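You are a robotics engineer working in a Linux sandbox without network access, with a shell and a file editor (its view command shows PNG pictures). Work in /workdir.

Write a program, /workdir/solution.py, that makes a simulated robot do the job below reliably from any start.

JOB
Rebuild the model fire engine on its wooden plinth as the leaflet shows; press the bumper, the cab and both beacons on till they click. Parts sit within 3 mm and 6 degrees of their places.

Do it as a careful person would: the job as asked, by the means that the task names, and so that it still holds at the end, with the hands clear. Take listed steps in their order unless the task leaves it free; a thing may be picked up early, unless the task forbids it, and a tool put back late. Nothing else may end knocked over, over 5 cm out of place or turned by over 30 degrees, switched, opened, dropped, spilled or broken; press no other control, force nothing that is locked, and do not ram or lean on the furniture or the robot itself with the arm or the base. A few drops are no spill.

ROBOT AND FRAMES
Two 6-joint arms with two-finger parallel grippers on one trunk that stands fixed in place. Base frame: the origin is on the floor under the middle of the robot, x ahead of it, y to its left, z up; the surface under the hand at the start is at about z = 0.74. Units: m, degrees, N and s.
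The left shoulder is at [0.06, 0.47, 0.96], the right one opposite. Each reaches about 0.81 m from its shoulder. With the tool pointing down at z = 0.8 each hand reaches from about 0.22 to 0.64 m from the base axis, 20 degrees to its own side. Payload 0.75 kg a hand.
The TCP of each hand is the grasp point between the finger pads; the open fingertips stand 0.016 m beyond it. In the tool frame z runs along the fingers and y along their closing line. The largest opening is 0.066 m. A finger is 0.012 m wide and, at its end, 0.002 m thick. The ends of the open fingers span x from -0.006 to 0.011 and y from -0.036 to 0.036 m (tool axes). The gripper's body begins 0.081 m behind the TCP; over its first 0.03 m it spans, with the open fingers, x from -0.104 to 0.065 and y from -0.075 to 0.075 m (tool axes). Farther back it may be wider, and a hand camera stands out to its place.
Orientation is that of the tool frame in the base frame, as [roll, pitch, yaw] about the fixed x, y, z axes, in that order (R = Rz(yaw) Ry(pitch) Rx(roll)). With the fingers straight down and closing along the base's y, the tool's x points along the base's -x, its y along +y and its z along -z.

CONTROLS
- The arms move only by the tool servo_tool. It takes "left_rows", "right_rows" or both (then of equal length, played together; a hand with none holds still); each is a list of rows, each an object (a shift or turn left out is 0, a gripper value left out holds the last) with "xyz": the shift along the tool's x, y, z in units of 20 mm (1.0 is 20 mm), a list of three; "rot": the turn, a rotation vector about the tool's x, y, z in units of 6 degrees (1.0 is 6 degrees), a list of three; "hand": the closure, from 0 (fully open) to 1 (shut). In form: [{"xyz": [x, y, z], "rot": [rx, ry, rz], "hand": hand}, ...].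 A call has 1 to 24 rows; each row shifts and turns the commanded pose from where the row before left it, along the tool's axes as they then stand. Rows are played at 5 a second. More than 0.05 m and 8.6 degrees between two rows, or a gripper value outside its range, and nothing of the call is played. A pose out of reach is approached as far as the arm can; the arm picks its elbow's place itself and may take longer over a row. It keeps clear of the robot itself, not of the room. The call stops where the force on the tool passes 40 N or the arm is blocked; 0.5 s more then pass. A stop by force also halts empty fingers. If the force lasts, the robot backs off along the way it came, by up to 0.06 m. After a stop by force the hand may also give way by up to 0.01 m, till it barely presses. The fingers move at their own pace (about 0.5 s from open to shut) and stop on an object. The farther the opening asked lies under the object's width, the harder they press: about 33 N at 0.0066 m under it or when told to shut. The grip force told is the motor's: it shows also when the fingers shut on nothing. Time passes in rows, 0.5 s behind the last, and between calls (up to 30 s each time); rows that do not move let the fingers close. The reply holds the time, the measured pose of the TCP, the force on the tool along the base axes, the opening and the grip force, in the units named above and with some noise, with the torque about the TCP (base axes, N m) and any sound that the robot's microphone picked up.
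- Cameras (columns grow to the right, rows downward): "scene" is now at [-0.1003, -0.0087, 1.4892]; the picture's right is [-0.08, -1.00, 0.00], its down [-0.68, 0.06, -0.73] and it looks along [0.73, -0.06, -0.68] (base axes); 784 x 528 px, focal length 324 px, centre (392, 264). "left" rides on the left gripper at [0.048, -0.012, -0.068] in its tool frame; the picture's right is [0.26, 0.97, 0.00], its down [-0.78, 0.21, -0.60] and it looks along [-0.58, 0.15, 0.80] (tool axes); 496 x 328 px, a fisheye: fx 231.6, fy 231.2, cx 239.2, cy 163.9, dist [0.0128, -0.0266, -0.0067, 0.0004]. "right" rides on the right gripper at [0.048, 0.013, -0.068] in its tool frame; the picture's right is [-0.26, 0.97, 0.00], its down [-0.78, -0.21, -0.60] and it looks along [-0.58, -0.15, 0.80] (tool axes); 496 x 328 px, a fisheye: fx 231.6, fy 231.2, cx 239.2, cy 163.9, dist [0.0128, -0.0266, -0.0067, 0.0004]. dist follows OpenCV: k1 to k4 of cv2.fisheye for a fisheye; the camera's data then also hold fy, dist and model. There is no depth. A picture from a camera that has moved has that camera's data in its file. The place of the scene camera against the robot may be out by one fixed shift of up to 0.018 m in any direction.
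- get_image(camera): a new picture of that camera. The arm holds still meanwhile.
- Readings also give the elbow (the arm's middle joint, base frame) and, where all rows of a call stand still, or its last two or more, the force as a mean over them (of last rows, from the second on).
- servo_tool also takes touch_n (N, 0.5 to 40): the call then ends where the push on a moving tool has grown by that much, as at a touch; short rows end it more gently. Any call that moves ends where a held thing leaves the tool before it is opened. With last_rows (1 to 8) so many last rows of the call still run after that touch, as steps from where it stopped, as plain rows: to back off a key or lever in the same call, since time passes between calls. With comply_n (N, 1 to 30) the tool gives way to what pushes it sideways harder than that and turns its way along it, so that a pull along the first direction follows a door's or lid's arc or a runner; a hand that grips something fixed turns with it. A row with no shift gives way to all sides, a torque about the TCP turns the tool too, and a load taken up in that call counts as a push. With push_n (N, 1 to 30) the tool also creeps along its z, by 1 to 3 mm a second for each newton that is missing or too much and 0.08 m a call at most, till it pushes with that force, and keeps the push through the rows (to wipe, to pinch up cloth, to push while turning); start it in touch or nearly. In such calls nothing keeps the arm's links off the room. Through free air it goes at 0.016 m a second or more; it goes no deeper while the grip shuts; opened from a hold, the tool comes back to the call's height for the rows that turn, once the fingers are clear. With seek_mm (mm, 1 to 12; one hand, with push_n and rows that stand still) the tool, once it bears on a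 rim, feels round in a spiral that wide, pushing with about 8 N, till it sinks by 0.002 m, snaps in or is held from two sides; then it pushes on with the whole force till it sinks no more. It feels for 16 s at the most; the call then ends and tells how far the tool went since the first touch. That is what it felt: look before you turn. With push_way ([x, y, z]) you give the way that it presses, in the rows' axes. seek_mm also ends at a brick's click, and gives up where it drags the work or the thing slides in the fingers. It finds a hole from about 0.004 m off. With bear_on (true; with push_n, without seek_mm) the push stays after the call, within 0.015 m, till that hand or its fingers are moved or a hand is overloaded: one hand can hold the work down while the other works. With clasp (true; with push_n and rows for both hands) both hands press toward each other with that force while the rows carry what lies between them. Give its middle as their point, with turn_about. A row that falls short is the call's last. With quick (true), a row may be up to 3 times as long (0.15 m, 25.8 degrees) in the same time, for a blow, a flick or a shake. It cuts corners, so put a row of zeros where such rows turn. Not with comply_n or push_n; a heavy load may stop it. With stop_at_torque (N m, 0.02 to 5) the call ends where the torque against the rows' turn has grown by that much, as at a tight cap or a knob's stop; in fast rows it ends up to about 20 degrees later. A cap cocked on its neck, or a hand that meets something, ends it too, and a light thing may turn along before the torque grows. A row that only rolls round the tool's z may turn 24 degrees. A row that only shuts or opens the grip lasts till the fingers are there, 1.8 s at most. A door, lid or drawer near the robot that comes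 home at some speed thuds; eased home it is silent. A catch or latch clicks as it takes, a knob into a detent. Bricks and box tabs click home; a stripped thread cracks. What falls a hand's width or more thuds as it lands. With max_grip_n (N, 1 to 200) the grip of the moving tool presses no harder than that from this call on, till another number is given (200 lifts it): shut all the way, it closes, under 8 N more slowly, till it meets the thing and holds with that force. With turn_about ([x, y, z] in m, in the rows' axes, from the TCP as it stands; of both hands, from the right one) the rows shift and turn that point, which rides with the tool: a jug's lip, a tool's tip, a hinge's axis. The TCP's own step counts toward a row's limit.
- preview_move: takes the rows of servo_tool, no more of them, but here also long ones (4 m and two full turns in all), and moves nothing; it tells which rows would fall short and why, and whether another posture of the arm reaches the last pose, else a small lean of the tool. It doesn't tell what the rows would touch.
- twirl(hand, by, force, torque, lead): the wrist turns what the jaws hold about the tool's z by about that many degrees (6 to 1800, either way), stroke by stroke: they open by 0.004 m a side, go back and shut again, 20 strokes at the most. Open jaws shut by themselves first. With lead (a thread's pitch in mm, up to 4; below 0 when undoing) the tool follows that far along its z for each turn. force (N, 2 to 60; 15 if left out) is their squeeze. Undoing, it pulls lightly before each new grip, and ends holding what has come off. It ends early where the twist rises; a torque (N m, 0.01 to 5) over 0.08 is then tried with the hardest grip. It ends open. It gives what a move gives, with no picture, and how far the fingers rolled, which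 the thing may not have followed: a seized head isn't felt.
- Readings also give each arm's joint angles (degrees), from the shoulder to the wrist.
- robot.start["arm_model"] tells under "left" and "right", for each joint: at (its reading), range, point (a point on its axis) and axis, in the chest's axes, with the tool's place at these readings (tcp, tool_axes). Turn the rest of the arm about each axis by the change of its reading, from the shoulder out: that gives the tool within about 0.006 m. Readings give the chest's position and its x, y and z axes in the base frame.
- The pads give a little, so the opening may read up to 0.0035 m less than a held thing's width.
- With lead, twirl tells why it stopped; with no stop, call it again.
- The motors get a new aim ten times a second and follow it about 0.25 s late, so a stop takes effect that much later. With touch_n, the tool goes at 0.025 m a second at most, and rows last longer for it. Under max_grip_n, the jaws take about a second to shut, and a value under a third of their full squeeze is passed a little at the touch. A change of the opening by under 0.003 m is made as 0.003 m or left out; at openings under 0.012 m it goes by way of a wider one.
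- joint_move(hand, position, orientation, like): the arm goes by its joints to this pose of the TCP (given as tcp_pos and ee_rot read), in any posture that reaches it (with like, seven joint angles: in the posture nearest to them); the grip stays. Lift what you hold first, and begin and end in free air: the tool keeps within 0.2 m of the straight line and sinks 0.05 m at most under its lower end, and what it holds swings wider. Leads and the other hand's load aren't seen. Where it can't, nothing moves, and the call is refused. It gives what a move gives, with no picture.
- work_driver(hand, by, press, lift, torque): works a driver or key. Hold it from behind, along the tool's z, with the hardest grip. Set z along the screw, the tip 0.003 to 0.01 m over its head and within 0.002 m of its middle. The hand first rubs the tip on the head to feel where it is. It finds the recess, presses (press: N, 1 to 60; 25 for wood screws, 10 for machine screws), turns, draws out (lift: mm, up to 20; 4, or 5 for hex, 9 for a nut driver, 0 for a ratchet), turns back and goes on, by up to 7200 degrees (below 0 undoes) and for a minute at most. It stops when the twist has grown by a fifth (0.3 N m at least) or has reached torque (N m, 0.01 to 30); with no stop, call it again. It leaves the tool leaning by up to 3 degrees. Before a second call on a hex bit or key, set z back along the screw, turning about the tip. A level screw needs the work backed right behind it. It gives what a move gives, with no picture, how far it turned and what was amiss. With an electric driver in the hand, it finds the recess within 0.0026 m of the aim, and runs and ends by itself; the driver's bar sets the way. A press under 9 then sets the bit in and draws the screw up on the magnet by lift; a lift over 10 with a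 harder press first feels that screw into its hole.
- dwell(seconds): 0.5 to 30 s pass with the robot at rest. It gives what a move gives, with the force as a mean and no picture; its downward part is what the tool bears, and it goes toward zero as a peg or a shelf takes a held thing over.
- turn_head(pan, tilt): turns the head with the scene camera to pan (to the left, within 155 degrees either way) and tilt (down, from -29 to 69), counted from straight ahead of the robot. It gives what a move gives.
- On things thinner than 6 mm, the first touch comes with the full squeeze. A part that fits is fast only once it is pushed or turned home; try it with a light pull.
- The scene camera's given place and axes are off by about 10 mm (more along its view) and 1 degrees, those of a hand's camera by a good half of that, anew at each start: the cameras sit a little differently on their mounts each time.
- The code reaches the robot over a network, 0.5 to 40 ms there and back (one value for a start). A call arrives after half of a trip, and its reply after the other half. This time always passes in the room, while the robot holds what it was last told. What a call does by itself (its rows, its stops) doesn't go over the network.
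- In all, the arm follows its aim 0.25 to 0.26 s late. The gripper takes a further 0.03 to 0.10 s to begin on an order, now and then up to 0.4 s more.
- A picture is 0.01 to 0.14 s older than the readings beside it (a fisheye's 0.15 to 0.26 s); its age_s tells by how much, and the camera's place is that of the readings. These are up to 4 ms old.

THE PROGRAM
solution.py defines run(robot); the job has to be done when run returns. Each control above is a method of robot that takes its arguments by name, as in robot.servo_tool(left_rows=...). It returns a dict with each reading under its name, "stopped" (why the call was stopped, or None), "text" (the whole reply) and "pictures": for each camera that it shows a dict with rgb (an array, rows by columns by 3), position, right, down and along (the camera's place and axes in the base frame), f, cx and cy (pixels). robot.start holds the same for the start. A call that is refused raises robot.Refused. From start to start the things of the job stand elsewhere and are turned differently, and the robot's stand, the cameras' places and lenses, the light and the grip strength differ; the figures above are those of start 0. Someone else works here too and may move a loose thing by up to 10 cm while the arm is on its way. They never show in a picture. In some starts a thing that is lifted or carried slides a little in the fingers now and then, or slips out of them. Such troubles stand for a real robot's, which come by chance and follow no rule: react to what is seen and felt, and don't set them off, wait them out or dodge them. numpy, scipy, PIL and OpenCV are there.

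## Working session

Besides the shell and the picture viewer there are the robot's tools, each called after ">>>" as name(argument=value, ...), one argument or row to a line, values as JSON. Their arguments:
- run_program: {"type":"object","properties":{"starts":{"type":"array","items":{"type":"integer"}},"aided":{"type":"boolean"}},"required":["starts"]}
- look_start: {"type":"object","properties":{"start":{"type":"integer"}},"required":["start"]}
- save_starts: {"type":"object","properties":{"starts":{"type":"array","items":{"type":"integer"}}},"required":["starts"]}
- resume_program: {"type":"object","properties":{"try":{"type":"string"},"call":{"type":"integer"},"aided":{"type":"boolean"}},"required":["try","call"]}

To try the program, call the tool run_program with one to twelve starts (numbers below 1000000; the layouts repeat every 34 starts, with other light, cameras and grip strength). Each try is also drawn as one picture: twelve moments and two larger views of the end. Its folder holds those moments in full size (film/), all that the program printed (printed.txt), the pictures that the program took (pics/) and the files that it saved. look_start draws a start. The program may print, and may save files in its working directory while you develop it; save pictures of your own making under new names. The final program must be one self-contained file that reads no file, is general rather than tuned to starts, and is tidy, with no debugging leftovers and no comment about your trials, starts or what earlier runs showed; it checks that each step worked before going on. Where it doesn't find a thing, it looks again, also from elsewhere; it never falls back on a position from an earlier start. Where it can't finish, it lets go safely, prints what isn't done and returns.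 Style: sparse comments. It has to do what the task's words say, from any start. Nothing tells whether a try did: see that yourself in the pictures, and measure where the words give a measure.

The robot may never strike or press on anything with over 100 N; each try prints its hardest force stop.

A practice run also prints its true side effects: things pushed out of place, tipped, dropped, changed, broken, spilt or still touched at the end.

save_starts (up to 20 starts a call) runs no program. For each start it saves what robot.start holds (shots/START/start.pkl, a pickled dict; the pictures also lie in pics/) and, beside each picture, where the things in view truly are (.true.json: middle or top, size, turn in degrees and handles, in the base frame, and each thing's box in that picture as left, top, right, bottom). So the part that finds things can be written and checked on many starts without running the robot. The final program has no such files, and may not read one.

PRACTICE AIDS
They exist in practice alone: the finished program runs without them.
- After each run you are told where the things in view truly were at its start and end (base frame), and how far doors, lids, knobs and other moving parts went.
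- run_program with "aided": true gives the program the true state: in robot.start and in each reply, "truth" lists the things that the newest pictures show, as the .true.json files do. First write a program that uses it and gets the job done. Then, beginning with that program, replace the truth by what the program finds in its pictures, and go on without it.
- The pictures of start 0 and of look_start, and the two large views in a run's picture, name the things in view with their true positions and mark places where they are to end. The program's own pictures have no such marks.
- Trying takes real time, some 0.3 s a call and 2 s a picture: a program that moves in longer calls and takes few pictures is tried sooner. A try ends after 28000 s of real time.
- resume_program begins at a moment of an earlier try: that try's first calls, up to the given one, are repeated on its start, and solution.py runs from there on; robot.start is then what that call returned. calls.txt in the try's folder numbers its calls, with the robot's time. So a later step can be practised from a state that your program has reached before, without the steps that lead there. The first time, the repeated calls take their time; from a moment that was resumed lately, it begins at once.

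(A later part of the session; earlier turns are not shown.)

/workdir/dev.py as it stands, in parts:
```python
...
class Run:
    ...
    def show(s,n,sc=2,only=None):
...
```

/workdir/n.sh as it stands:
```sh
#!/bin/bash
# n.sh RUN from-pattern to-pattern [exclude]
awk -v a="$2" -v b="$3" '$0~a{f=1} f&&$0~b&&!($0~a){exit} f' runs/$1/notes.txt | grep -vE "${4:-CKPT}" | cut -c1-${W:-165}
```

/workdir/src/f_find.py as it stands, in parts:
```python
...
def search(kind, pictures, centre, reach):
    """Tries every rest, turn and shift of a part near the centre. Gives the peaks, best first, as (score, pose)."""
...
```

```bash
cd /workdir && for s in 18 10 25 6; do echo == $s; grep -E "SITS|RESULT" runs/017_start$s/notes.txt | paste - - | sed -E 's/\[[0-9]+\] +//g; s/SITS //; s/RESULT [a-z ]+//' | cut -c1-150 | head -22; done
```

```text
== 18
bumper -0.04 -0.06 2.07 0.10 -0.39 0.10 [0.52, 0.63, 0.55, 0.43]	37 True TRUTH [-0.   0.1  1.5] yaw 0 tilt 0/0
panel -0.00 0.01 -0.01 0.28 -0.10 0.06 [0.44, 0.46, 0.31, 0.26]	43 True TRUTH [ 0.7 -1.   0.5] yaw -1 tilt 0/0
siren 0.03 -0.05 0.09 0.08 0.06 -0.02 [0.59, 0.56, 0.35, 0.38]	49 True TRUTH [ 0.7 -0.4  0.8] yaw -0 tilt 0/0
bell 0.03 -0.04 0.08 0.01 0.05 -0.00 [0.61, 0.33, 0.22, 0.28]	55 True TRUTH [-0.9 -0.4  0.9] yaw 61 tilt 0/0
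interior 0.01 -0.30 0.08 0.67 -0.06 0.16 [0.54, 0.41, 0.33, 0.23]	61 True TRUTH [ 0.  -1.2  0.4] yaw 1 tilt 0/0
cab -0.17 -0.08 2.06 0.13 -0.43 0.14 [0.37, 0.66, 0.43, 0.32]	70 True TRUTH [-0.7 -1.7  1.2] yaw -0 tilt 0/0
beacon -0.04 -0.07 2.05 0.05 -0.01 -0.01 [0.29, 0.4, 0.27, 0.14]	77 True TRUTH [-88.8  47.2 -89.2] yaw -47 tilt 0/0
beacon 0.02 0.08 3.80 -0.07 0.02 -0.00 [0.36, 0.46, 0.54, 0.41]	83 True TRUTH [-0.2 -0.9  1.9] yaw 25 tilt 0/0
cover -0.03 0.06 -0.06 -0.07 -0.19 -0.05 [0.65, 0.5, 0.51, 0.45]	94 True TRUTH [0.2 0.5 0.2] yaw 180 tilt 0/0
cradle 0.04 -0.15 0.02 0.19 -0.08 0.14 [0.65, 0.54, 0.53, 0.48]	100 True TRUTH [0.1 0.  0.3] yaw 1 tilt 0/0
ladder 0.01 0.15 -0.05 0.12 -0.14 -0.20 [0.63, 0.24, 0.3, 0.32]	106 True TRUTH [-0.5  0.1  0. ] yaw 180 tilt 0/0
locker -0.15 -0.08 -0.14 0.22 -0.36 0.06 [0.66, 0.52, 0.22, 0.17]	112 True TRUTH [-0.4 -0.5  0.2] yaw -0 tilt 0/0
turret -0.11 -0.19 -0.23 0.41 -0.32 0.18 [0.7, 0.39, 0.26, 0.32]	118 True TRUTH [-0.2  0.  -0.8] yaw 90 tilt 0/0
main boom 0.52 -0.01 4.18 -0.13 0.31 -0.16 [0.35, 0.43, 0.54, 0.53]	129 False TRUTH [ 0.8 -0.1 -4.2] yaw -0 tilt 0/0
main boom -0.01 -0.00 1.98 -0.02 0.01 -0.03 [0.22, 0.28, 0.2, 0.21]	141 True TRUTH [-4.5  0.  -6. ] yaw 180 tilt 90/0
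basket boom -0.15 0.02 -0.03 -0.13 -0.14 0.91 [0.41, 0.37, 0.35, 0.32]	147 True TRUTH [-0.   0.1  1.8] yaw 1 tilt 7/0
basket 0.14 -0.04 -0.04 0.07 0.32 0.03 [0.17, 0.2, 0.19, 0.21]	153 True TRUTH [2.3 3.8 5.7] yaw -0 tilt 5/0
== 10
bumper -0.04 -0.09 2.02 0.14 -0.36 -0.18 [0.57, 0.68, 0.57, 0.45]	45 True TRUTH [-0.2 -0.   1.5] yaw 0 tilt 0/0
panel -0.14 0.17 1.57 -0.30 -0.30 -0.06 [0.51, 0.54, 0.4, 0.33]	56 True TRUTH [-0.5 -1.4  0.4] yaw 0 tilt 0/0
siren -0.02 -0.01 -0.01 0.03 -0.01 -0.02 [0.65, 0.52, 0.43, 0.41]	68 True TRUTH [-0.2 -1.1  0.8] yaw -0 tilt 0/0
bell 0.10 -0.07 0.21 0.03 0.15 -0.00 [0.67, 0.66, 0.33, 0.38]	74 True TRUTH [-0.6 -0.5  0.9] yaw -159 tilt 0/0
interior -0.01 -0.06 0.14 0.45 -0.15 -0.23 [0.75, 0.57, 0.37, 0.3]	80 True TRUTH [-0.5 -0.2  0.4] yaw -0 tilt 0/0
cab -0.07 -0.17 1.48 0.12 -0.23 0.31 [0.68, 0.7, 0.33, 0.26]	86 True TRUTH [-0.1 -0.6  1. ] yaw -0 tilt 0/0
beacon 0.01 -0.08 2.16 0.06 0.02 -0.00 [0.42, 0.46, 0.44, 0.33]	92 True TRUTH [-0.2 -1.   1.6] yaw 20 tilt 0/0
beacon -0.10 0.03 1.98 -0.02 -0.08 -0.00 [0.47, 0.6, 0.49, 0.31]	98 True TRUTH [-33.   -0.1   0.5] yaw -55 tilt 0/0
cover 0.06 0.05 0.21 0.04 0.11 -0.08 [0.9, 0.78, 0.48, 0.53]	109 True TRUTH [-0.2 -0.2  0.1] yaw 180 tilt 0/0
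cradle 0.23 0.37 0.08 -0.37 0.11 -0.29 [0.79, 0.7, 0.56, 0.61]	115 True TRUTH [-0.4 -0.   0.3] yaw -0 tilt 0/0
ladder -0.07 0.05 0.06 -0.24 -0.11 -0.09 [0.81, 0.72, 0.6, 0.48]	121 True TRUTH [-0.2  0.1  0.1] yaw 0 tilt 0/0
locker -0.05 -0.08 -0.08 0.20 -0.16 -0.04 [0.75, 0.64, 0.41, 0.4]	148 True TRUTH [-0.4 -0.1  0.4] yaw 0 tilt 0/0
turret -0.06 -0.14 -0.04 0.12 -0.10 -0.03 [0.81, 0.68, 0.39, 0.42]	165 True TRUTH [-0.  -0.3 -0.3] yaw -0 tilt 0/0
main boom 0.02 -0.01 2.14 -0.08 0.06 0.18 [0.75, 0.86, 0.83, 0.68]	171 True TRUTH [0.7 0.5 0.2] yaw -0 tilt 0/0
basket boom 0.61 0.05 7.07 -0.07 0.78 -0.24 [0.49, 0.65, 0.75, 0.82]	177 False TRUTH [ 0.7  1.6 -6. ] yaw 0 tilt 0/1
basket boom 0.83 0.06 7.10 -0.08 1.01 0.07 [0.47, 0.52, 0.73, 0.78]	210 False TRUTH [ 1.1  1.4 -6. ] yaw 0 tilt 0/1
basket boom 0.01 0.00 4.08 0.07 0.02 0.22 [0.63, 0.75, 0.8, 0.81]	237 False TRUTH [ 0.5  1.1 -3. ] yaw -0 tilt 0/0
basket boom 0.73 -0.03 4.07 0.18 0.88 0.05 [0.57, 0.71, 0.78, 0.78]	264 False TRUTH [ 1.   2.  -2.9] yaw 0 tilt 0/1
basket boom 0.43 0.08 4.13 -0.16 0.51 -0.07 [0.62, 0.73, 0.81, 0.82]	276 False TRUTH [ 0.6  1.  -2.9] yaw -0 tilt 0/0
== 25
bumper -0.07 -0.05 1.98 0.00 -0.10 -0.23 [0.55, 0.69, 0.58, 0.13]	32 True TRUTH [ 0.7 -1.   1.6] yaw 0 tilt 0/0
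panel 0.02 0.00 0.06 0.02 -0.01 0.07 [0.54, 0.51, 0.39, 0.35]	43 True TRUTH [-0.3 -0.6  0.6] yaw 0 tilt 0/0
siren 0.05 -0.04 0.09 0.05 -0.02 -0.01 [0.56, 0.4, 0.32, 0.38]	49 True TRUTH [ 0.4 -1.   0.8] yaw -2 tilt 0/0
bell 0.06 0.03 0.15 -0.04 0.09 0.00 [0.64, 0.53, 0.34, 0.22]	65 True TRUTH [ 0.  -0.5  1. ] yaw 23 tilt 0/0
interior 0.04 0.04 0.09 -0.03 -0.04 0.03 [0.68, 0.56, 0.43, 0.35]	77 True TRUTH [ 0.1 -0.4  0.4] yaw 0 tilt 0/0
cab 0.26 -0.04 0.76 0.23 0.71 -0.22 [0.75, 0.76, 0.48, 0.35]	88 True TRUTH [ 1.  -0.8  1. ] yaw -0 tilt 0/0
beacon 0.00 -0.07 2.18 0.06 0.01 -0.00 [0.38, 0.68, 0.56, 0.43]	94 True TRUTH [ 0.1 -0.6  1.6] yaw -20 tilt 0/0
beacon -0.01 0.02 2.06 -0.03 -0.02 0.00 [0.43, 0.57, 0.43, 0.37]	100 True TRUTH [-32.4  -0.3   0.6] yaw -78 tilt 0/0
cover -0.11 -0.07 -0.18 0.16 -0.25 -0.08 [0.82, 0.59, 0.57, 0.44]	106 True TRUTH [-0.1  0.3  0.1] yaw -180 tilt 0/0
cradle -0.12 0.05 0.18 -0.03 -0.31 -0.07 [0.71, 0.66, 0.47, 0.48]	112 True TRUTH [-0.3 -0.2  0.3] yaw 0 tilt 0/0
ladder 0.26 0.12 0.33 -0.37 0.35 0.00 [0.71, 0.65, 0.49, 0.41]	118 True TRUTH [0.9 0.8 0.2] yaw -180 tilt 0/0
locker 0.07 0.16 0.21 -0.23 -0.03 0.07 [0.79, 0.72, 0.36, 0.34]	124 True TRUTH [0.9 0.6 0.4] yaw -180 tilt 0/0
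turret -0.02 -0.09 0.03 0.26 -0.01 -0.02 [0.42, 0.32, 0.32, 0.2]	139 True TRUTH [-4.2 -0.5 -0.4] yaw -180 tilt 0/0
main boom 0.38 -0.02 2.04 0.02 0.56 -0.22 [0.75, 0.81, 0.79, 0.64]	147 True TRUTH [0.9 0.4 0.1] yaw 0 tilt 0/0
basket boom 0.19 -0.02 2.04 -0.01 0.28 -0.04 [0.73, 0.79, 0.82, 0.8]	153 True TRUTH [1.1 0.6 1. ] yaw 0 tilt 0/0
basket -0.23 0.08 2.33 -0.17 -0.41 0.03 [0.45, 0.64, 0.48, 0.36]	159 True TRUTH [ 0.2 -0.8  1.2] yaw 0 tilt 0/0
== 6
bumper -0.13 0.04 1.82 0.06 -0.38 -0.08 [0.63, 0.66, 0.6, 0.43]	33 True TRUTH [-0.5  0.2  1.5] yaw 0 tilt 0/0
panel 0.11 -0.04 0.20 0.04 0.13 0.01 [0.52, 0.35, 0.4, 0.42]	39 True TRUTH [ 0.5 -1.   0.4] yaw 0 tilt 0/0
siren 0.14 -0.12 0.25 0.20 0.19 0.01 [0.57, 0.59, 0.44, 0.43]	45 True TRUTH [ 0.8 -1.   0.8] yaw -1 tilt 0/0
bell 0.08 0.08 0.23 -0.08 0.14 0.00 [0.66, 0.5, 0.34, 0.23]	51 True TRUTH [-0.7 -0.2  0.9] yaw -129 tilt 0/0
interior 0.06 -0.16 0.06 0.30 -0.01 -0.12 [0.62, 0.45, 0.35, 0.32]	57 True TRUTH [-0.6 -0.9  0.4] yaw 0 tilt 0/0
cab -0.14 -0.06 2.07 0.09 -0.23 0.24 [0.4, 0.71, 0.46, 0.35]	63 True TRUTH [-0.  -1.4  1.1] yaw 0 tilt 0/0
beacon -0.04 -0.05 2.01 0.04 -0.02 -0.00 [0.21, 0.32, 0.24, 0.16]	70 True TRUTH [-137.1   85.5  -89.3] yaw -13 tilt 0/0
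beacon -0.14 -0.04 1.81 0.03 -0.11 -0.00 [0.39, 0.62, 0.31, 0.24]	76 True TRUTH [-0.7 -0.7  1.7] yaw -64 tilt 0/0
cover -0.07 0.27 0.08 -0.30 -0.10 -0.09 [0.77, 0.54, 0.48, 0.43]	87 True TRUTH [-0.1 -0.1  0.1] yaw 0 tilt 0/0
cradle 0.00 0.25 0.17 -0.03 -0.10 -0.10 [0.85, 0.7, 0.61, 0.56]	93 True TRUTH [-0.1  0.6  0.3] yaw 0 tilt 0/0
ladder -0.33 0.11 1.22 0.16 -0.46 -0.16 [0.65, 0.67, 0.31, 0.45]	100 True TRUTH [0.4 1.  0.1] yaw 0 tilt 0/0
locker -0.24 0.01 2.01 0.11 -0.31 0.01 [0.61, 0.7, 0.7, 0.59]	106 True TRUTH [0.2 0.9 0.3] yaw -180 tilt 0/0
turret -0.06 -0.14 -0.02 0.22 0.07 0.13 [0.73, 0.5, 0.38, 0.42]	112 True TRUTH [ 0.2  0.3 -0.6] yaw -90 tilt 0/0
main boom -0.11 0.01 1.78 0.22 -0.20 -0.13 [0.56, 0.64, 0.38, 0.22]	118 True TRUTH [0.2 0.5 0. ] yaw 0 tilt 0/0
basket boom 0.13 0.04 0.37 0.50 0.14 -0.23 [0.57, 0.56, 0.37, 0.22]	124 True TRUTH [-1.   0.6  0.9] yaw -1 tilt 0/0
basket 0.57 -0.26 1.74 0.53 0.78 0.41 [0.46, 0.63, 0.4, 0.27]	130 True TRUTH [ 1.4 -0.2  0.8] yaw 180 tilt 0/0
```

```bash
cd /workdir && W=130 ./n.sh 017_start10 "PLAN locker" "PLAN turret" "CKPT|settle|watch c|locate|likeness" | awk '/down/{l=$0; next} {if(l){print l; l=""} print}' | head -60
```

```text
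[1035] PLAN locker right cost 0.1 width 15.8 opening 32.0 [ 141.65 -384.97    6.92] -> [ 44.17 -40.07  63.99] True [ 0. -0. -1.]
[1050]    gripped 15.100000000000001 21.9
[1052]    held 124 -0.08 -0.24 -0.02 -0.13 -0.06 0.14 0.67
[1053]    astray -0.44 -0.26 0.85 0.03 0.04 -0.25 [-0.45 -0.26  0.85]
[1056]    in hand 125 -0.02 0.06 0.00 0.12 -0.02 0.18 share 0.46 width 15.1 TRUTH [-0.6 -0.2 -6.7] yaw 0 tilt 1/0
[1062]    in hand 126 0.02 0.04 0.01 0.11 -0.01 0.16 share 0.54 width 15.1 TRUTH [ 0.2 -0.1 -7. ] yaw 0 tilt 1/0
[1071]    down -2.7 [0.55 1.44 3.19] [ 0.25 -0.23 -0.05] [-12.3, -10.8, 15.3]
[1079]    in hand 127 -0.04 -0.03 -0.01 0.01 0.05 -0.08 share 0.45 width 15.1 TRUTH [-0.6 -0.6 -3.1] yaw 0 tilt 1/0
[1088]    down -2.7 [-0.36  0.65  3.27] [-0.01 -0.13 -0.06] [-6.6, -4.6, 12.4]
[1093]    in hand 128 -0.05 0.00 0.00 0.05 0.03 -0.01 share 0.40 width 15.1 TRUTH [ 0.2 -0.8 -3.2] yaw 0 tilt 0/0
[1111]    down -2.7 [0.69 0.88 2.87] [ 0.36 -0.1  -0.03] [1.2, 2.2, 16.2]
[1119]    in hand 129 -0.02 0.00 0.00 0.03 0.02 0.01 share 0.41 width 15.1 TRUTH [-0.2 -1.  -2.8] yaw 0 tilt 0/0
[1130]    down -2.7 [-0.42  0.12  3.  ] [-0.06 -0.14 -0.06] [0.6, -0.3, 11.8]
[1137]    in hand 130 -0.03 -0.01 -0.00 0.05 0.04 -0.07 share 0.46 width 15.1 TRUTH [-0.4 -1.6 -2.7] yaw -0 tilt 0/0
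[1150]    down -2.7 [0.26 0.63 3.24] [ 0.08 -0.07  0.08] [0.3, 0.5, 14.2]
[1159]    in hand 131 -0.03 0.01 0.00 0.07 0.03 -0.02 share 0.45 width 15.1 TRUTH [-0.3 -0.7 -3.4] yaw 0 tilt 0/0
[1168]    down -2.7 [-0.04 -0.12  2.94] [ 0.04  0.16 -0.2 ] [-2.3, -1.4, 12.0]
[1177]    in hand 132 -0.03 0.01 -0.00 0.07 0.03 -0.09 share 0.48 width 15.1 TRUTH [ 0.  -1.1 -3. ] yaw 0 tilt 0/0
[1191]    down -2.7 [0.52 0.89 2.77] [ 0.21 -0.11  0.02] [-11.3, -10.0, 13.0]
[1196]    in hand 133 -0.03 -0.00 -0.00 0.07 0.03 -0.11 share 0.50 width 15.1 TRUTH [-0.2 -1.1 -2.5] yaw 0 tilt 1/0
[1206]    down -2.7 [-0.27  0.03  2.66] [ 0.47 -0.37 -0.03] [5.7, 4.1, 14.2]
[1214]    in hand 134 -0.01 0.01 0.00 0.07 0.01 -0.01 share 0.43 width 15.1 TRUTH [ 0.  -0.8 -2.9] yaw 0 tilt 1/0
[1232]    down -2.7 [0.15 0.24 2.59] [ 0.16 -0.02  0.03] [2.0, 1.9, 14.9]
[1241]    in hand 135 0.00 0.02 0.01 0.11 0.02 -0.15 share 0.55 width 15.1 TRUTH [-0.2 -1.6 -2.6] yaw -1 tilt 0/0
[1251]    down -2.7 [0.02 0.82 2.41] [ 0.25 -0.46 -0.11] [-9.2, -8.4, 7.8]
[1260]    in hand 136 0.00 0.03 0.01 0.11 0.01 -0.07 share 0.52 width 15.1 TRUTH [-0.2 -1.  -2.6] yaw 0 tilt 1/1
[1267]    down 1.8 [3.08 0.78 9.14] [ 0.51 -0.4  -0.25] [5.6, 3.8, 14.9]
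[1273]    in hand 137 -0.01 0.00 0.00 0.09 -0.01 -0.02 share 0.54 width 15.1 TRUTH [-0.1 -0.9 -2.9] yaw -1 tilt 1/0
[1285]    down -2.7 [0.17 0.93 2.4 ] [ 0.07 -0.16 -0.  ] [-6.8, -7.2, 12.0]
[1291]    in hand 138 0.01 0.01 0.00 0.08 -0.01 -0.01 share 0.57 width 15.1 TRUTH [ 0.4 -1.3 -2. ] yaw 0 tilt 1/0
[1300]    down 1.8 [2.03 2.85 9.14] [ 0.12 -0.56 -0.11] [5.4, 3.0, 14.3]
[1309]    in hand 139 0.01 -0.01 0.00 0.08 -0.00 -0.04 share 0.61 width 15.1 TRUTH [ 0.1 -1.2 -1.9] yaw -0 tilt 1/0
[1320]    down -2.7 [-0.27  0.06  2.31] [ 0.05 -0.29  0.18] [-5.4, -3.0, 11.5]
[1321] TROUBLE locker the locker doesn't find its pins
[1324]    in hand 140 0.01 -0.04 -0.00 -0.01 -0.01 0.04 share 0.61 width 15.1 TRUTH [ 0.2 -0.8 -2.1] yaw -0 tilt 1/0
[1327]    in hand 141 0.03 0.07 0.02 0.16 -0.03 0.12 share 0.66 width 15.1 TRUTH [-0.7 -0.3 -1.6] yaw -0 tilt 1/0
[1343] PLAN locker right cost 0.1 width 15.8 opening 32.0 [ -79.73 -281.22    6.92] -> [ 44.5  -38.85  63.93] True [ 0. -0. -1.]
[1362]    gripped 15.100000000000001 23.1
[1364]    held 145 0.25 -0.19 0.01 0.28 -0.01 -0.32 0.76
[1365]    astray 0.76 -0.16 -0.17 0.06 0.18 0.47 [ 0.73 -0.15 -0.17]
[1368]    in hand 146 -0.00 0.00 0.01 -0.01 -0.04 0.04 share 0.61 width 15.1 TRUTH [-0.1 -0.1 -0.6] yaw 0 tilt 1/0
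[1375]    in hand 147 0.02 -0.01 0.01 -0.03 -0.01 -0.00 share 0.67 width 15.1 TRUTH [-0.1  0.3 -0.2] yaw 0 tilt 0/0
[1390]    down 0.3 [ 0.27 -0.38  0.19] [-0.24 -0.03 -0.15] [5.1, 4.1, 10.0]
[1400]    SITS locker -0.05 -0.08 -0.08 0.20 -0.16 -0.04 [0.75, 0.64, 0.41, 0.4]
[1400]    RESULT locker 148 True TRUTH [-0.4 -0.1  0.4] yaw 0 tilt 0/0
```

```bash
cd /workdir && W=130 ./n.sh 017_start10 "PLAN basket boom" "NOTHING" "CKPT|settle|watch c|locate|likeness" | awk '/down/{l=$0; next} {if(l){print l; l=""} print}' | head -64
```

```text
[1732] PLAN basket boom right cost 0.0 width 13.8 opening 32.0 [-108.61  -14.71    5.93] -> [ 72.3  -61.25 103.25] True [ 0. -0. -
[1748]    gripped 13.299999999999999 20.1
[1750]    held 174 -0.03 -0.14 -0.01 -0.26 -0.05 -0.06 0.74
[1751]    astray -0.09 -0.23 0.21 -0.04 -0.07 -0.24 [-0.08 -0.15  0.18]
[1754]    in hand 175 -0.00 0.03 -0.00 -0.02 -0.06 0.06 share 0.79 width 13.3 TRUTH [0.9 0.7 0.4] yaw 0 tilt 0/0
[1763]    in hand 176 -0.00 -0.00 -0.01 -0.03 -0.05 0.03 share 0.79 width 13.3 TRUTH [ 0.2  0.7 -0.3] yaw 0 tilt 0/0
[1778]    down -2.7 [0.8  0.8  0.95] [ 0.36 -0.2  -0.02] [-12.4, -10.1, 5.3]
[1788]    SITS basket boom 0.61 0.05 7.07 -0.07 0.78 -0.24 [0.49, 0.65, 0.75, 0.82]
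[1788]    RESULT basket boom 177 False TRUTH [ 0.7  1.6 -6. ] yaw 0 tilt 0/1
[1788] TROUBLE basket boom the basket boom doesn't sit
[1789] PLAN basket boom right cost 0.1 width 13.8 opening 32.0 [ 73.23 -61.58 116.18] -> [ 72.57 -61.23 103.24] True [-0.01 -0.   
[1807]    gripped 13.0 21.0
[1809]    held 180 0.00 0.12 0.00 0.37 0.02 -0.42 0.55
[1810]    astray -0.63 0.19 -1.45 0.03 -0.12 -0.35 [-0.62  0.31 -1.49]
[1813]    in hand 181 -0.00 0.04 0.00 0.04 -0.01 -0.00 share 0.60 width 13.0 TRUTH [ 0.2  1.5 -6. ] yaw -1 tilt 0/0
[1817]    in hand 182 0.00 0.04 0.00 0.03 0.01 0.04 share 0.65 width 13.0 TRUTH [ 0.8  1.7 -6. ] yaw -0 tilt 0/0
[1825]    down -1.2 [0.98 0.03 6.21] [ 0.12 -0.32  0.04] [-6.8, -6.9, 13.5]
[1830]    in hand 183 0.00 0.03 0.00 0.01 0.03 -0.06 share 0.62 width 13.0 TRUTH [ 1.   1.9 -5.9] yaw -0 tilt 0/0
[1845]    down -1.2 [1.5  0.59 6.2 ] [ 0.1  -0.41  0.03] [5.0, 1.4, 16.7]
[1850]    in hand 184 -0.00 0.01 0.00 -0.01 0.04 -0.16 share 0.65 width 13.0 TRUTH [ 0.5  1.  -5.9] yaw -0 tilt 1/0
[1857]    down 0.3 [1.5  0.53 6.3 ] [ 0.04 -0.39  0.23] [2.4, 1.8, 15.1]
[1863]    in hand 185 0.00 0.01 0.00 -0.02 0.02 -0.03 share 0.67 width 13.0 TRUTH [ 1.3  1.3 -5.7] yaw -0 tilt 0/1
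[1876]    down 0.3 [0.32 0.29 6.31] [ 0.13 -0.47  0.08] [-3.1, -3.5, 10.5]
[1883]    in hand 186 -0.00 0.01 0.00 -0.02 0.00 -0.03 share 0.68 width 13.0 TRUTH [ 1.1  1.4 -6.1] yaw 0 tilt 0/0
[1894]    down 0.3 [1.39 0.94 6.42] [ 0.23 -0.17  0.04] [-0.8, -1.4, 11.6]
[1899]    in hand 187 0.00 -0.01 0.00 -0.02 0.04 -0.13 share 0.63 width 13.0 TRUTH [ 0.8  1.8 -5.7] yaw -1 tilt 1/0
[1916]    down -1.2 [ 0.81 -0.04  6.23] [ 0.4  -0.14 -0.01] [-6.9, -6.5, 10.6]
[1922]    in hand 188 -0.00 0.00 0.00 -0.03 0.00 -0.05 share 0.66 width 13.0 TRUTH [ 0.8  1.6 -5.5] yaw -1 tilt 0/0
[1933]    down -1.2 [1.42 1.09 6.23] [ 0.29 -0.1   0.11] [3.9, 1.7, 16.5]
[1938]    in hand 189 -0.00 -0.03 0.00 -0.04 0.01 -0.07 share 0.63 width 13.0 TRUTH [ 1.   1.2 -5.2] yaw 0 tilt 1/0
[1955]    down -1.2 [ 0.44 -0.08  6.39] [ 0.36 -0.48  0.07] [-6.1, -3.5, 8.6]
[1960]    in hand 190 0.00 0.00 0.00 -0.03 0.01 0.02 share 0.68 width 13.0 TRUTH [ 0.4  1.5 -5.5] yaw -1 tilt 1/0
[1976]    down 0.3 [ 0.93 -0.12  6.51] [ 0.16 -0.15 -0.06] [1.8, 1.2, 12.5]
[1984]    in hand 191 -0.00 -0.02 -0.00 -0.03 0.01 -0.06 share 0.67 width 13.0 TRUTH [ 0.4  1.2 -5.7] yaw -0 tilt 0/1
[1997]    down 0.3 [0.97 0.98 6.74] [ 0.12 -0.59  0.35] [2.3, 0.5, 13.2]
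[2004]    in hand 192 0.00 -0.01 -0.00 -0.03 0.00 0.06 share 0.72 width 13.0 TRUTH [ 0.8  1.3 -5.3] yaw -0 tilt 0/0
[2012]    down 0.3 [2.2  0.68 6.37] [ 0.07 -0.37  0.47] [3.0, 2.4, 17.1]
[2019]    in hand 193 0.00 -0.00 0.00 -0.02 0.01 0.01 share 0.65 width 13.0 TRUTH [ 1.   1.9 -5.5] yaw -0 tilt 0/0
[2036]    down -1.2 [-0.04  0.19  6.07] [ 0.33 -0.55  0.17] [6.1, 3.8, 12.3]
[2042]    in hand 194 0.00 -0.00 0.00 -0.02 0.03 -0.08 share 0.71 width 13.0 TRUTH [ 0.9  1.  -5.9] yaw -1 tilt 1/0
[2056]    down 0.3 [1.78 1.83 6.53] [ 0.09 -0.45  0.06] [3.7, 0.8, 17.3]
[2062]    in hand 195 -0.00 -0.01 0.00 -0.02 0.02 -0.08 share 0.67 width 13.0 TRUTH [ 1.   2.  -6.1] yaw -1 tilt 1/0
[2079]    down -1.2 [ 1.16 -0.59  6.28] [ 0.17 -0.61  0.03] [-13.5, -9.3, 8.8]
[2080] TROUBLE basket boom the basket boom doesn't find its pins
[2083]    in hand 196 -0.00 -0.01 0.00 -0.02 -0.00 0.02 share 0.70 width 13.0 TRUTH [ 0.5  1.9 -5.8] yaw -1 tilt 0/0
[2086]    in hand 197 0.00 0.01 0.00 0.03 -0.02 0.10 share 0.47 width 13.0 TRUTH [ 1.8  0.8 -6.9] yaw -1 tilt 1/0
[2101] PLAN basket boom right cost 0.0 width 13.8 opening 32.0 [-57.81   0.24   5.92] -> [ 71.92 -60.99 103.23] True [-0. -0. -1.]
[2115]    gripped 13.299999999999999 21.6
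[2117]    held 201 0.00 -0.12 -0.01 -0.11 -0.00 -0.09 0.77
[2118]    astray 0.48 -0.20 -0.62 -0.04 0.19 -0.32 [ 0.46 -0.1  -0.55]
[2119]    >> servo_tool stopped in row 5 (right hand): the held thing left the tool; the commanded pose is now the measured one []
[2120] TROUBLE basket boom the basket boom slipped out
[2121] find 0 0 of 1 []
[2124]    looked at [-58.  20.   5.]
[2124] find 1 1 of 1 [('basket boom', ([-54.,  13.,   6.]), (1.23), (0.08))]
[2127] find 2 1 of 1 [('basket boom', ([-52.,  18.,   6.]), (1.4), (0.02))]
[2131] find 3 1 of 1 []
[2131]    found basket boom [-53.  15.   6.] 1.56 0.21 TRUTH [1.3 0.  0.3] yaw -0 tilt 0/0
[2131]    find took 3 s
[2131] PLAN basket boom right cost 0.0 width 13.8 opening 32.0 [-53.29  15.02   5.94] -> [ 71.92 -60.99 103.23] True [ 0. -0. -1.]
[2149]    gripped 13.299999999999999 21.3
[2151]    held 207 -0.01 -0.10 -0.01 0.12 -0.04 0.21 0.72
[2152]    astray 0.31 -0.14 0.98 -0.02 -0.04 0.04 [ 0.31 -0.16  0.97]
[2155]    in hand 208 -0.00 0.02 -0.00 -0.02 -0.02 0.03 share 0.77 width 13.3 TRUTH [ 0.1  0.8 -0.4] yaw 1 tilt 0/0
```

```bash
cd /workdir && cat > t9.py <<'EOF'
from dev import *
ims=[]
for a in sys.argv[1:]:
    d,n=a.split(':')[:2]; raw=a.count(':')>1; r=Run(d if '_' in d else '017_start'+d); ims.append(r.show(int(n),1.6,only=() if raw else None))
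cv2.imwrite('v/a.png',np.vstack([np.hstack(ims[i:i+2]+[0*ims[0]]*(2-len(ims[i:i+2]))) for i in range(0,len(ims),2)])[:,:,::-1])
EOF
python3 t9.py 10:124 10:125 10:177:r 10:177 18:129:r 18:129
```

```text
(no output)
```

View /workdir/v/a.png

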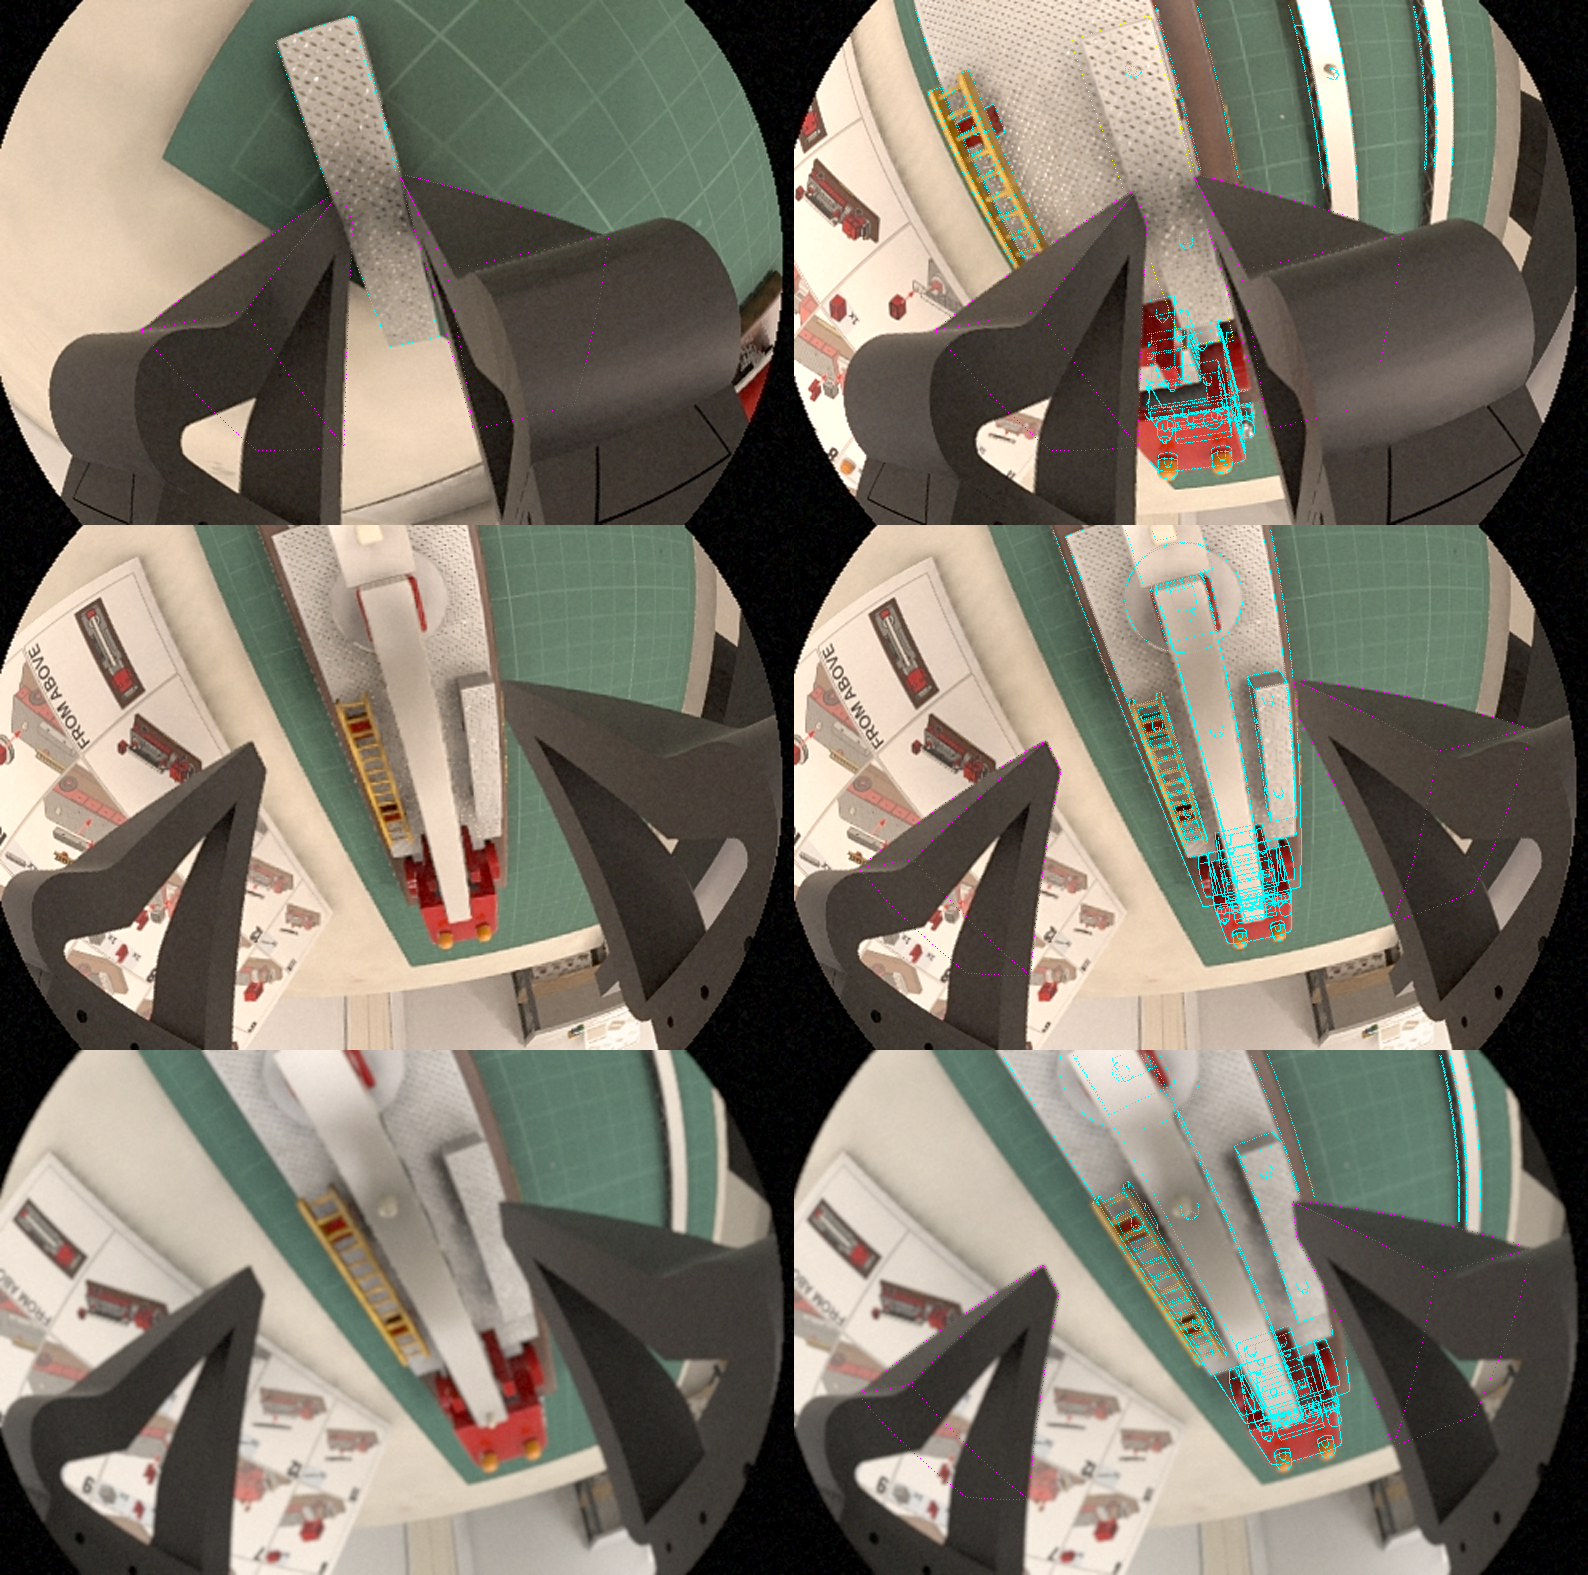

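```bash
cd /workdir && cat > u3.py <<'EOF'
import re,sys,numpy as np
for d in sys.argv[1:]:
    print('==',d); plan=None; last=0
    for l in open('runs/%s/notes.txt'%d):
        if 'PLAN' in l: plan=l.split('PLAN ')[1].split(' cost')[0]+' '+l.split()[-3]+l.split()[-2]+l.split()[-1]; last=None; k=0
        m=re.search(r'(locate|in hand) (\d+) .*share (\S+).*TRUTH \[(.*)\] yaw (\S+) tilt (\S+)',l)
        if m and 'beacon' not in plan or m and np.abs(np.array(m[4].split(),float)).max()<20:
            v=np.array(m[4].split(),float)
            if m[1]=='in hand' and last is not None and np.abs(v-last).max()>2.2: print(plan,'pic',m[2],last,'->',v,m[6],'share',m[3])
            last=v
        if 'TROUBLE' in l: print('    ',l.strip())
EOF
python3 u3.py 017_start{18,10,25,6}; for s in 18 10 25 6; do echo == $s; awk '/PLAN/{if(n)printf "%s:%d ",p,n; p=$3 $4; n=0} /down [4-9]\.[0-9]|down 1[0-9]/{if($3+0>last+0)n++} /down/{last=$3} /in hand/{last=-9} END{print p":"n}' runs/017_start$s/notes.txt | sed 's/left//g; s/right//g'; done
```

```text
== 017_start18
     [1275] TROUBLE main boom the main boom doesn't sit
     [1279] TROUBLE main boom the main boom isn't where it was
main boom right 0.01-0.13-0.99] pic 139 [ 4.3  1.9 -2.3] -> [-3.4 -1.4 -1.9] 90/0 share 0.34
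== 017_start10
locker right 0.-0.-1.] pic 125 [-0.9  0.8  0.3] -> [-0.6 -0.2 -6.7] 1/0 share 0.46
locker right 0.-0.-1.] pic 127 [ 0.2 -0.1 -7. ] -> [-0.6 -0.6 -3.1] 1/0 share 0.45
     [1321] TROUBLE locker the locker doesn't find its pins
turret right -0.01-1.] pic 152 [ 0.4  1.1 -0.3] -> [ 0.5 -0.2 -2.9] 1/1 share 0.54
     [1788] TROUBLE basket boom the basket boom doesn't sit
     [2080] TROUBLE basket boom the basket boom doesn't find its pins
     [2120] TROUBLE basket boom the basket boom slipped out
     [2180] TROUBLE basket boom the basket boom doesn't sit
     [2477] TROUBLE basket boom the basket boom doesn't find its pins
basket boom right -0.-1.] pic 230 [ 0.9  1.1 -2.9] -> [ 1.8  0.8 -6.3] 2/0 share 0.54
     [2550] TROUBLE basket boom the basket boom doesn't sit
     [2844] TROUBLE basket boom the basket boom doesn't find its pins
basket boom right 0.-1.] pic 257 [ 0.5  0.3 -3.4] -> [ 1.7  1.3 -6.2] 2/1 share 0.45
     [2917] TROUBLE basket boom the basket boom doesn't sit
     [3087] TROUBLE basket boom the basket boom doesn't sit
== 017_start25
bell left 0.-0.-1.] pic 53 [ 0.7 -0.9 -0.1] -> [0.9 0.3 2.3] 2/0 share 0.42
turret right 0.-0.-1.] pic 128 [ 0.1  1.3 -0.4] -> [ 0.5 -0.6 -4.5] 1/0 share 0.44
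turret right 0.-0.-1.] pic 138 [-0.1 -0.1 -3.7] -> [-1.  -0.2 -1.1] 17/0 share 0.42
== 017_start6
== 18
bumper:1 headlightpanel:1 siren:1 bell:1 interior:1 cab:4 beacon:2 beacon:1 enginecover:1 cradle:1 ladder:1 locker:1 turret:1 mainboom:6 mainboom:1 basketboom:1 basket:1
== 10
bumper:1 headlightpanel:1 siren:2 bell:1 interior:1 cab:1 beacon:1 beacon:1 enginecover:1 cradle:1 ladder:1 locker:14 locker:1 turret:12 mainboom:1 basketboom:1 basketboom:14 basketboom:1 basketboom:14 basketboom:1 basketboom:14 basketboom:1 basketboom:7
== 25
bumper:1 headlightpanel:1 siren:1 bell:6 interior:2 cab:1 beacon:1 beacon:1 enginecover:1 cradle:1 ladder:1 locker:1 turret:10 mainboom:3 basketboom:1 basket:1
== 6
bumper:1 headlightpanel:1 siren:1 bell:1 interior:1 cab:1 beacon:2 beacon:1 enginecover:1 cradle:1 ladder:2 locker:1 turret:1 mainboom:1 basketboom:1 basket:1
```

```bash
cd /workdir && for s in 18 10 25 6; do echo == $s; grep -E "  press|PLAN (bumper|cab|left beacon|right beacon)" runs/017_start$s/notes.txt | awk '/PLAN/{printf "\n%s: ",$3; next} {gsub(/[\[\]]/," "); printf "%s:%.1f,%.1f,%.1f(%d)%s ", $3,$10,$11,$12,$15,$16}' | cut -c1-600; echo; done; W=200 ./n.sh 017_start6 "RESULT cab" "PLAN left" "CKPT|settle"
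```

```text
== 18

bumper: 6:73.0,166.5,43.8(7) 10:73.2,166.3,43.5(15) 14:75.2,164.3,42.5(17)snap 
cab: 6:75.2,97.2,92.1(7) 10:75.2,95.9,91.4(10) 14:75.4,95.6,91.3(18) 18:75.4,95.8,91.3(21) 22:75.3,96.2,91.2(20) 26:75.3,98.1,90.7(23)snap 
left: 6:58.6,121.8,105.9(7) 10:59.1,121.8,105.9(10) 14:59.8,121.4,105.4(15) 18:59.4,122.4,105.4(14) 22:59.4,122.4,105.4(17) 26:60.1,121.8,105.3(25) 30:59.7,122.4,104.8(25)snap 
right: 6:90.8,122.3,106.7(8) 10:91.1,122.4,106.3(10) 14:90.7,122.8,105.6(15)snap 

== 10

bumper: 6:73.4,166.3,44.2(7) 10:73.9,166.4,43.2(10) 14:73.2,166.7,43.4(12) 18:73.2,166.9,43.1(13) 22:73.5,166.3,42.9(19)snap 
cab: 6:72.4,98.7,92.8(8) 10:72.4,98.1,92.6(9) 14:70.2,99.3,92.5(10) 18:70.5,99.5,92.4(13) 22:70.6,99.6,92.0(15) 26:70.1,101.0,91.8(16)snap 
left: 6:56.5,122.6,106.0(6) 10:56.4,122.6,106.0(12) 14:55.3,123.8,104.7(13)snap 
right: 6:90.5,123.6,106.6(4) 10:90.8,123.5,106.1(11) 14:91.0,123.5,105.7(15) 18:90.1,123.1,105.1(15)snap 

== 25

bumper: 6:73.3,167.2,44.0(8) 10:73.2,167.6,43.7(11) 14:73.1,167.7,42.7(14)snap 
cab: 
cab: 6:73.3,100.7,91.7(7) 10:74.2,101.2,91.6(12) 14:74.4,101.2,91.5(15) 18:75.0,101.2,91.0(16) 22:74.3,101.8,90.3(24)snap 
left: 6:57.2,121.4,106.8(9) 10:57.1,120.9,106.4(12) 14:57.3,120.6,106.1(14) 18:57.5,120.5,105.9(18) 22:57.6,120.5,105.9(20) 26:57.9,120.3,106.2(25) 30:58.0,120.1,106.1(25) 6:55.3,122.9,106.5(9) 10:55.0,122.5,106.0(12) 14:54.5,123.2,105.1(14)snap 
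right: 6:91.1,124.8,106.3(8) 10:91.5,124.5,106.2(10) 14:91.9,124.8,105.9(13) 18:92.0,124.8,105.9(16) 22:92.0,124.9,105.6(19) 26:91.9,124.8,105.5(22) 30:91.7,124.7,105.4(24) 6:88.1,122.7,106.1(8) 10:88.7,123.4,106.2(11) 14:89.0,123.6,106.1(18) 18:89.0,123.7,106.1(20) 22:89.1,123.9,106.1(23) 26:88.9,123.7,106.0(22) 30:88.6,123.4,105.8(26) 6:90.8,123.7,106.5(8) 10:90.9,124.0,106.3(11) 14:91.5,124.1,106.0(14) 18:91.4,123.8,105.8(15) 22:90.6,123.6,105.4(17)snap 

== 6

bumper: 6:72.7,167.5,43.4(8) 10:72.5,168.2,43.3(10) 14:72.5,168.3,43.1(13) 18:72.4,168.0,42.1(17)snap 
cab: 6:72.0,98.6,92.0(6) 10:73.2,97.2,92.2(12) 14:72.4,97.1,91.3(13) 18:73.3,96.3,90.9(17) 22:73.7,96.0,90.9(23) 26:73.7,95.9,90.7(22) 30:73.8,96.0,90.6(28) 6:72.8,96.3,91.7(6) 10:72.9,95.4,91.2(15) 14:72.9,95.6,91.1(13) 18:73.0,95.5,91.0(16) 22:73.3,95.2,90.8(23) 26:74.5,93.8,90.8(22) 30:75.2,91.8,92.3(4) 6:73.5,100.1,92.2(4) 10:73.5,100.2,92.2(3) 14:72.1,101.2,92.2(6) 18:68.8,102.9,91.8(8) 22:67.4,103.9,91.7(11) 26:67.3,103.9,91.5(14) 30:67.2,103.9,91.5(13) 
left: 6:59.7,121.3,106.3(9) 10:59.4,121.7,106.2(9) 14:59.6,121.5,106.1(15) 18:58.9,121.9,105.8(14) 22:58.1,122.9,104.4(16)snap, 
right: 6:90.5,121.5,105.9(7) 10:90.5,121.7,105.6(9) 14:91.3,120.8,105.2(16) 18:90.9,120.8,105.0(19) 22:90.6,121.1,104.9(20) 26:90.6,121.2,104.8(21) 30:90.6,121.5,104.5(26)snap 

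[476]    RESULT cab 63 True TRUTH [-0.  -1.4  1.1] yaw 0 tilt 0/0
[487]    press 6 [-0.01  0.11 -0.16  0.05  0.32 -0.04] [71.97 98.58 92.02] [-15.3, 12.5, 6.6] 
[488]    press 10 [ 0.02  0.21 -0.32 -0.15 -0.04 -0.06] [73.19 97.23 92.16] [1.8, -2.1, 12.9] 
[489]    press 14 [ 0.    0.49 -0.71 -0.24  0.37 -0.08] [72.41 97.08 91.26] [-16.9, 14.4, 13.1] 
[490]    press 18 [-0.08  0.64 -0.92 -0.03  0.17 -0.22] [73.3  96.26 90.87] [-18.5, 15.1, 17.8] 
[491]    press 22 [-0.1   0.69 -1.02  0.04  0.12  0.01] [73.67 95.96 90.87] [0.7, 0.1, 23.0] 
[492]    press 26 [-0.03  0.64 -0.86 -0.19 -0.03  0.06] [73.72 95.89 90.74] [-19.4, 16.3, 22.7] 
[493]    press 30 [-0.02  0.41 -0.38 -0.23 -0.41  0.14] [73.75 95.95 90.63] [-10.8, 9.0, 28.0] 
[503]    press 6 [ 0.03  0.06 -0.03 -0.15 -0.01  0.07] [72.77 96.26 91.68] [-17.4, 13.9, 6.8] 
[504]    press 10 [-0.03  0.13 -0.03 -0.17 -0.21  0.04] [72.89 95.41 91.17] [13.7, -10.6, 15.1] 
[505]    press 14 [-0.02  0.33 -0.44 -0.15  0.14  0.1 ] [72.88 95.56 91.08] [-14.0, 11.1, 13.0] 
[506]    press 18 [-0.02  0.6  -0.96 -0.12  0.53  0.02] [72.95 95.5  90.98] [-13.9, 12.4, 16.8] 
[507]    press 22 [-0.1   0.62 -0.99  0.11  0.4  -0.49] [73.26 95.23 90.8 ] [-2.4, 2.9, 23.8] 
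[508]    press 26 [-0.13  0.95 -1.59  0.12  0.35 -0.4 ] [74.55 93.75 90.78] [-22.9, 18.8, 22.8] 
[509]    >> servo_tool stopped in row 2 (left hand): the force on the tool passed its limit at 40 N (the readings are from after the  []
[509]    press 30 [-0.11  1.12 -2.12 -0.23  0.35 -0.28] [75.25 91.79 92.3 ] [16.2, -12.7, 4.9] 
[531]    press 6 [ 0.   -0.17  0.29 -0.01 -0.12  0.03] [ 73.53 100.11  92.22] [21.3, -18.2, 4.0] 
[532]    press 10 [ 0.02 -0.37  0.71 -0.05 -0.46  0.1 ] [ 73.55 100.16  92.22] [11.8, -10.4, 3.1] 
[533]    press 14 [-0.01 -0.69  1.3   0.   -0.48  0.03] [ 72.1  101.24  92.15] [18.0, -15.2, 6.4] 
[534]    press 18 [-0.04 -0.95  1.8  -0.09  0.06 -0.02] [ 68.83 102.9   91.79] [13.1, -11.1, 8.1] 
[535]    press 22 [-0.06 -1.17  2.22 -0.07  0.16  0.1 ] [ 67.39 103.88  91.72] [17.8, -15.8, 11.7] 
[536]    press 26 [-0.1  -1.15  2.19  0.04  0.19 -0.07] [ 67.29 103.91  91.54] [13.9, -12.5, 14.2] 
[537]    press 30 [-0.05 -1.37  2.66 -0.14 -0.17 -0.01] [ 67.17 103.94  91.51] [-4.5, 2.5, 13.5] 
```

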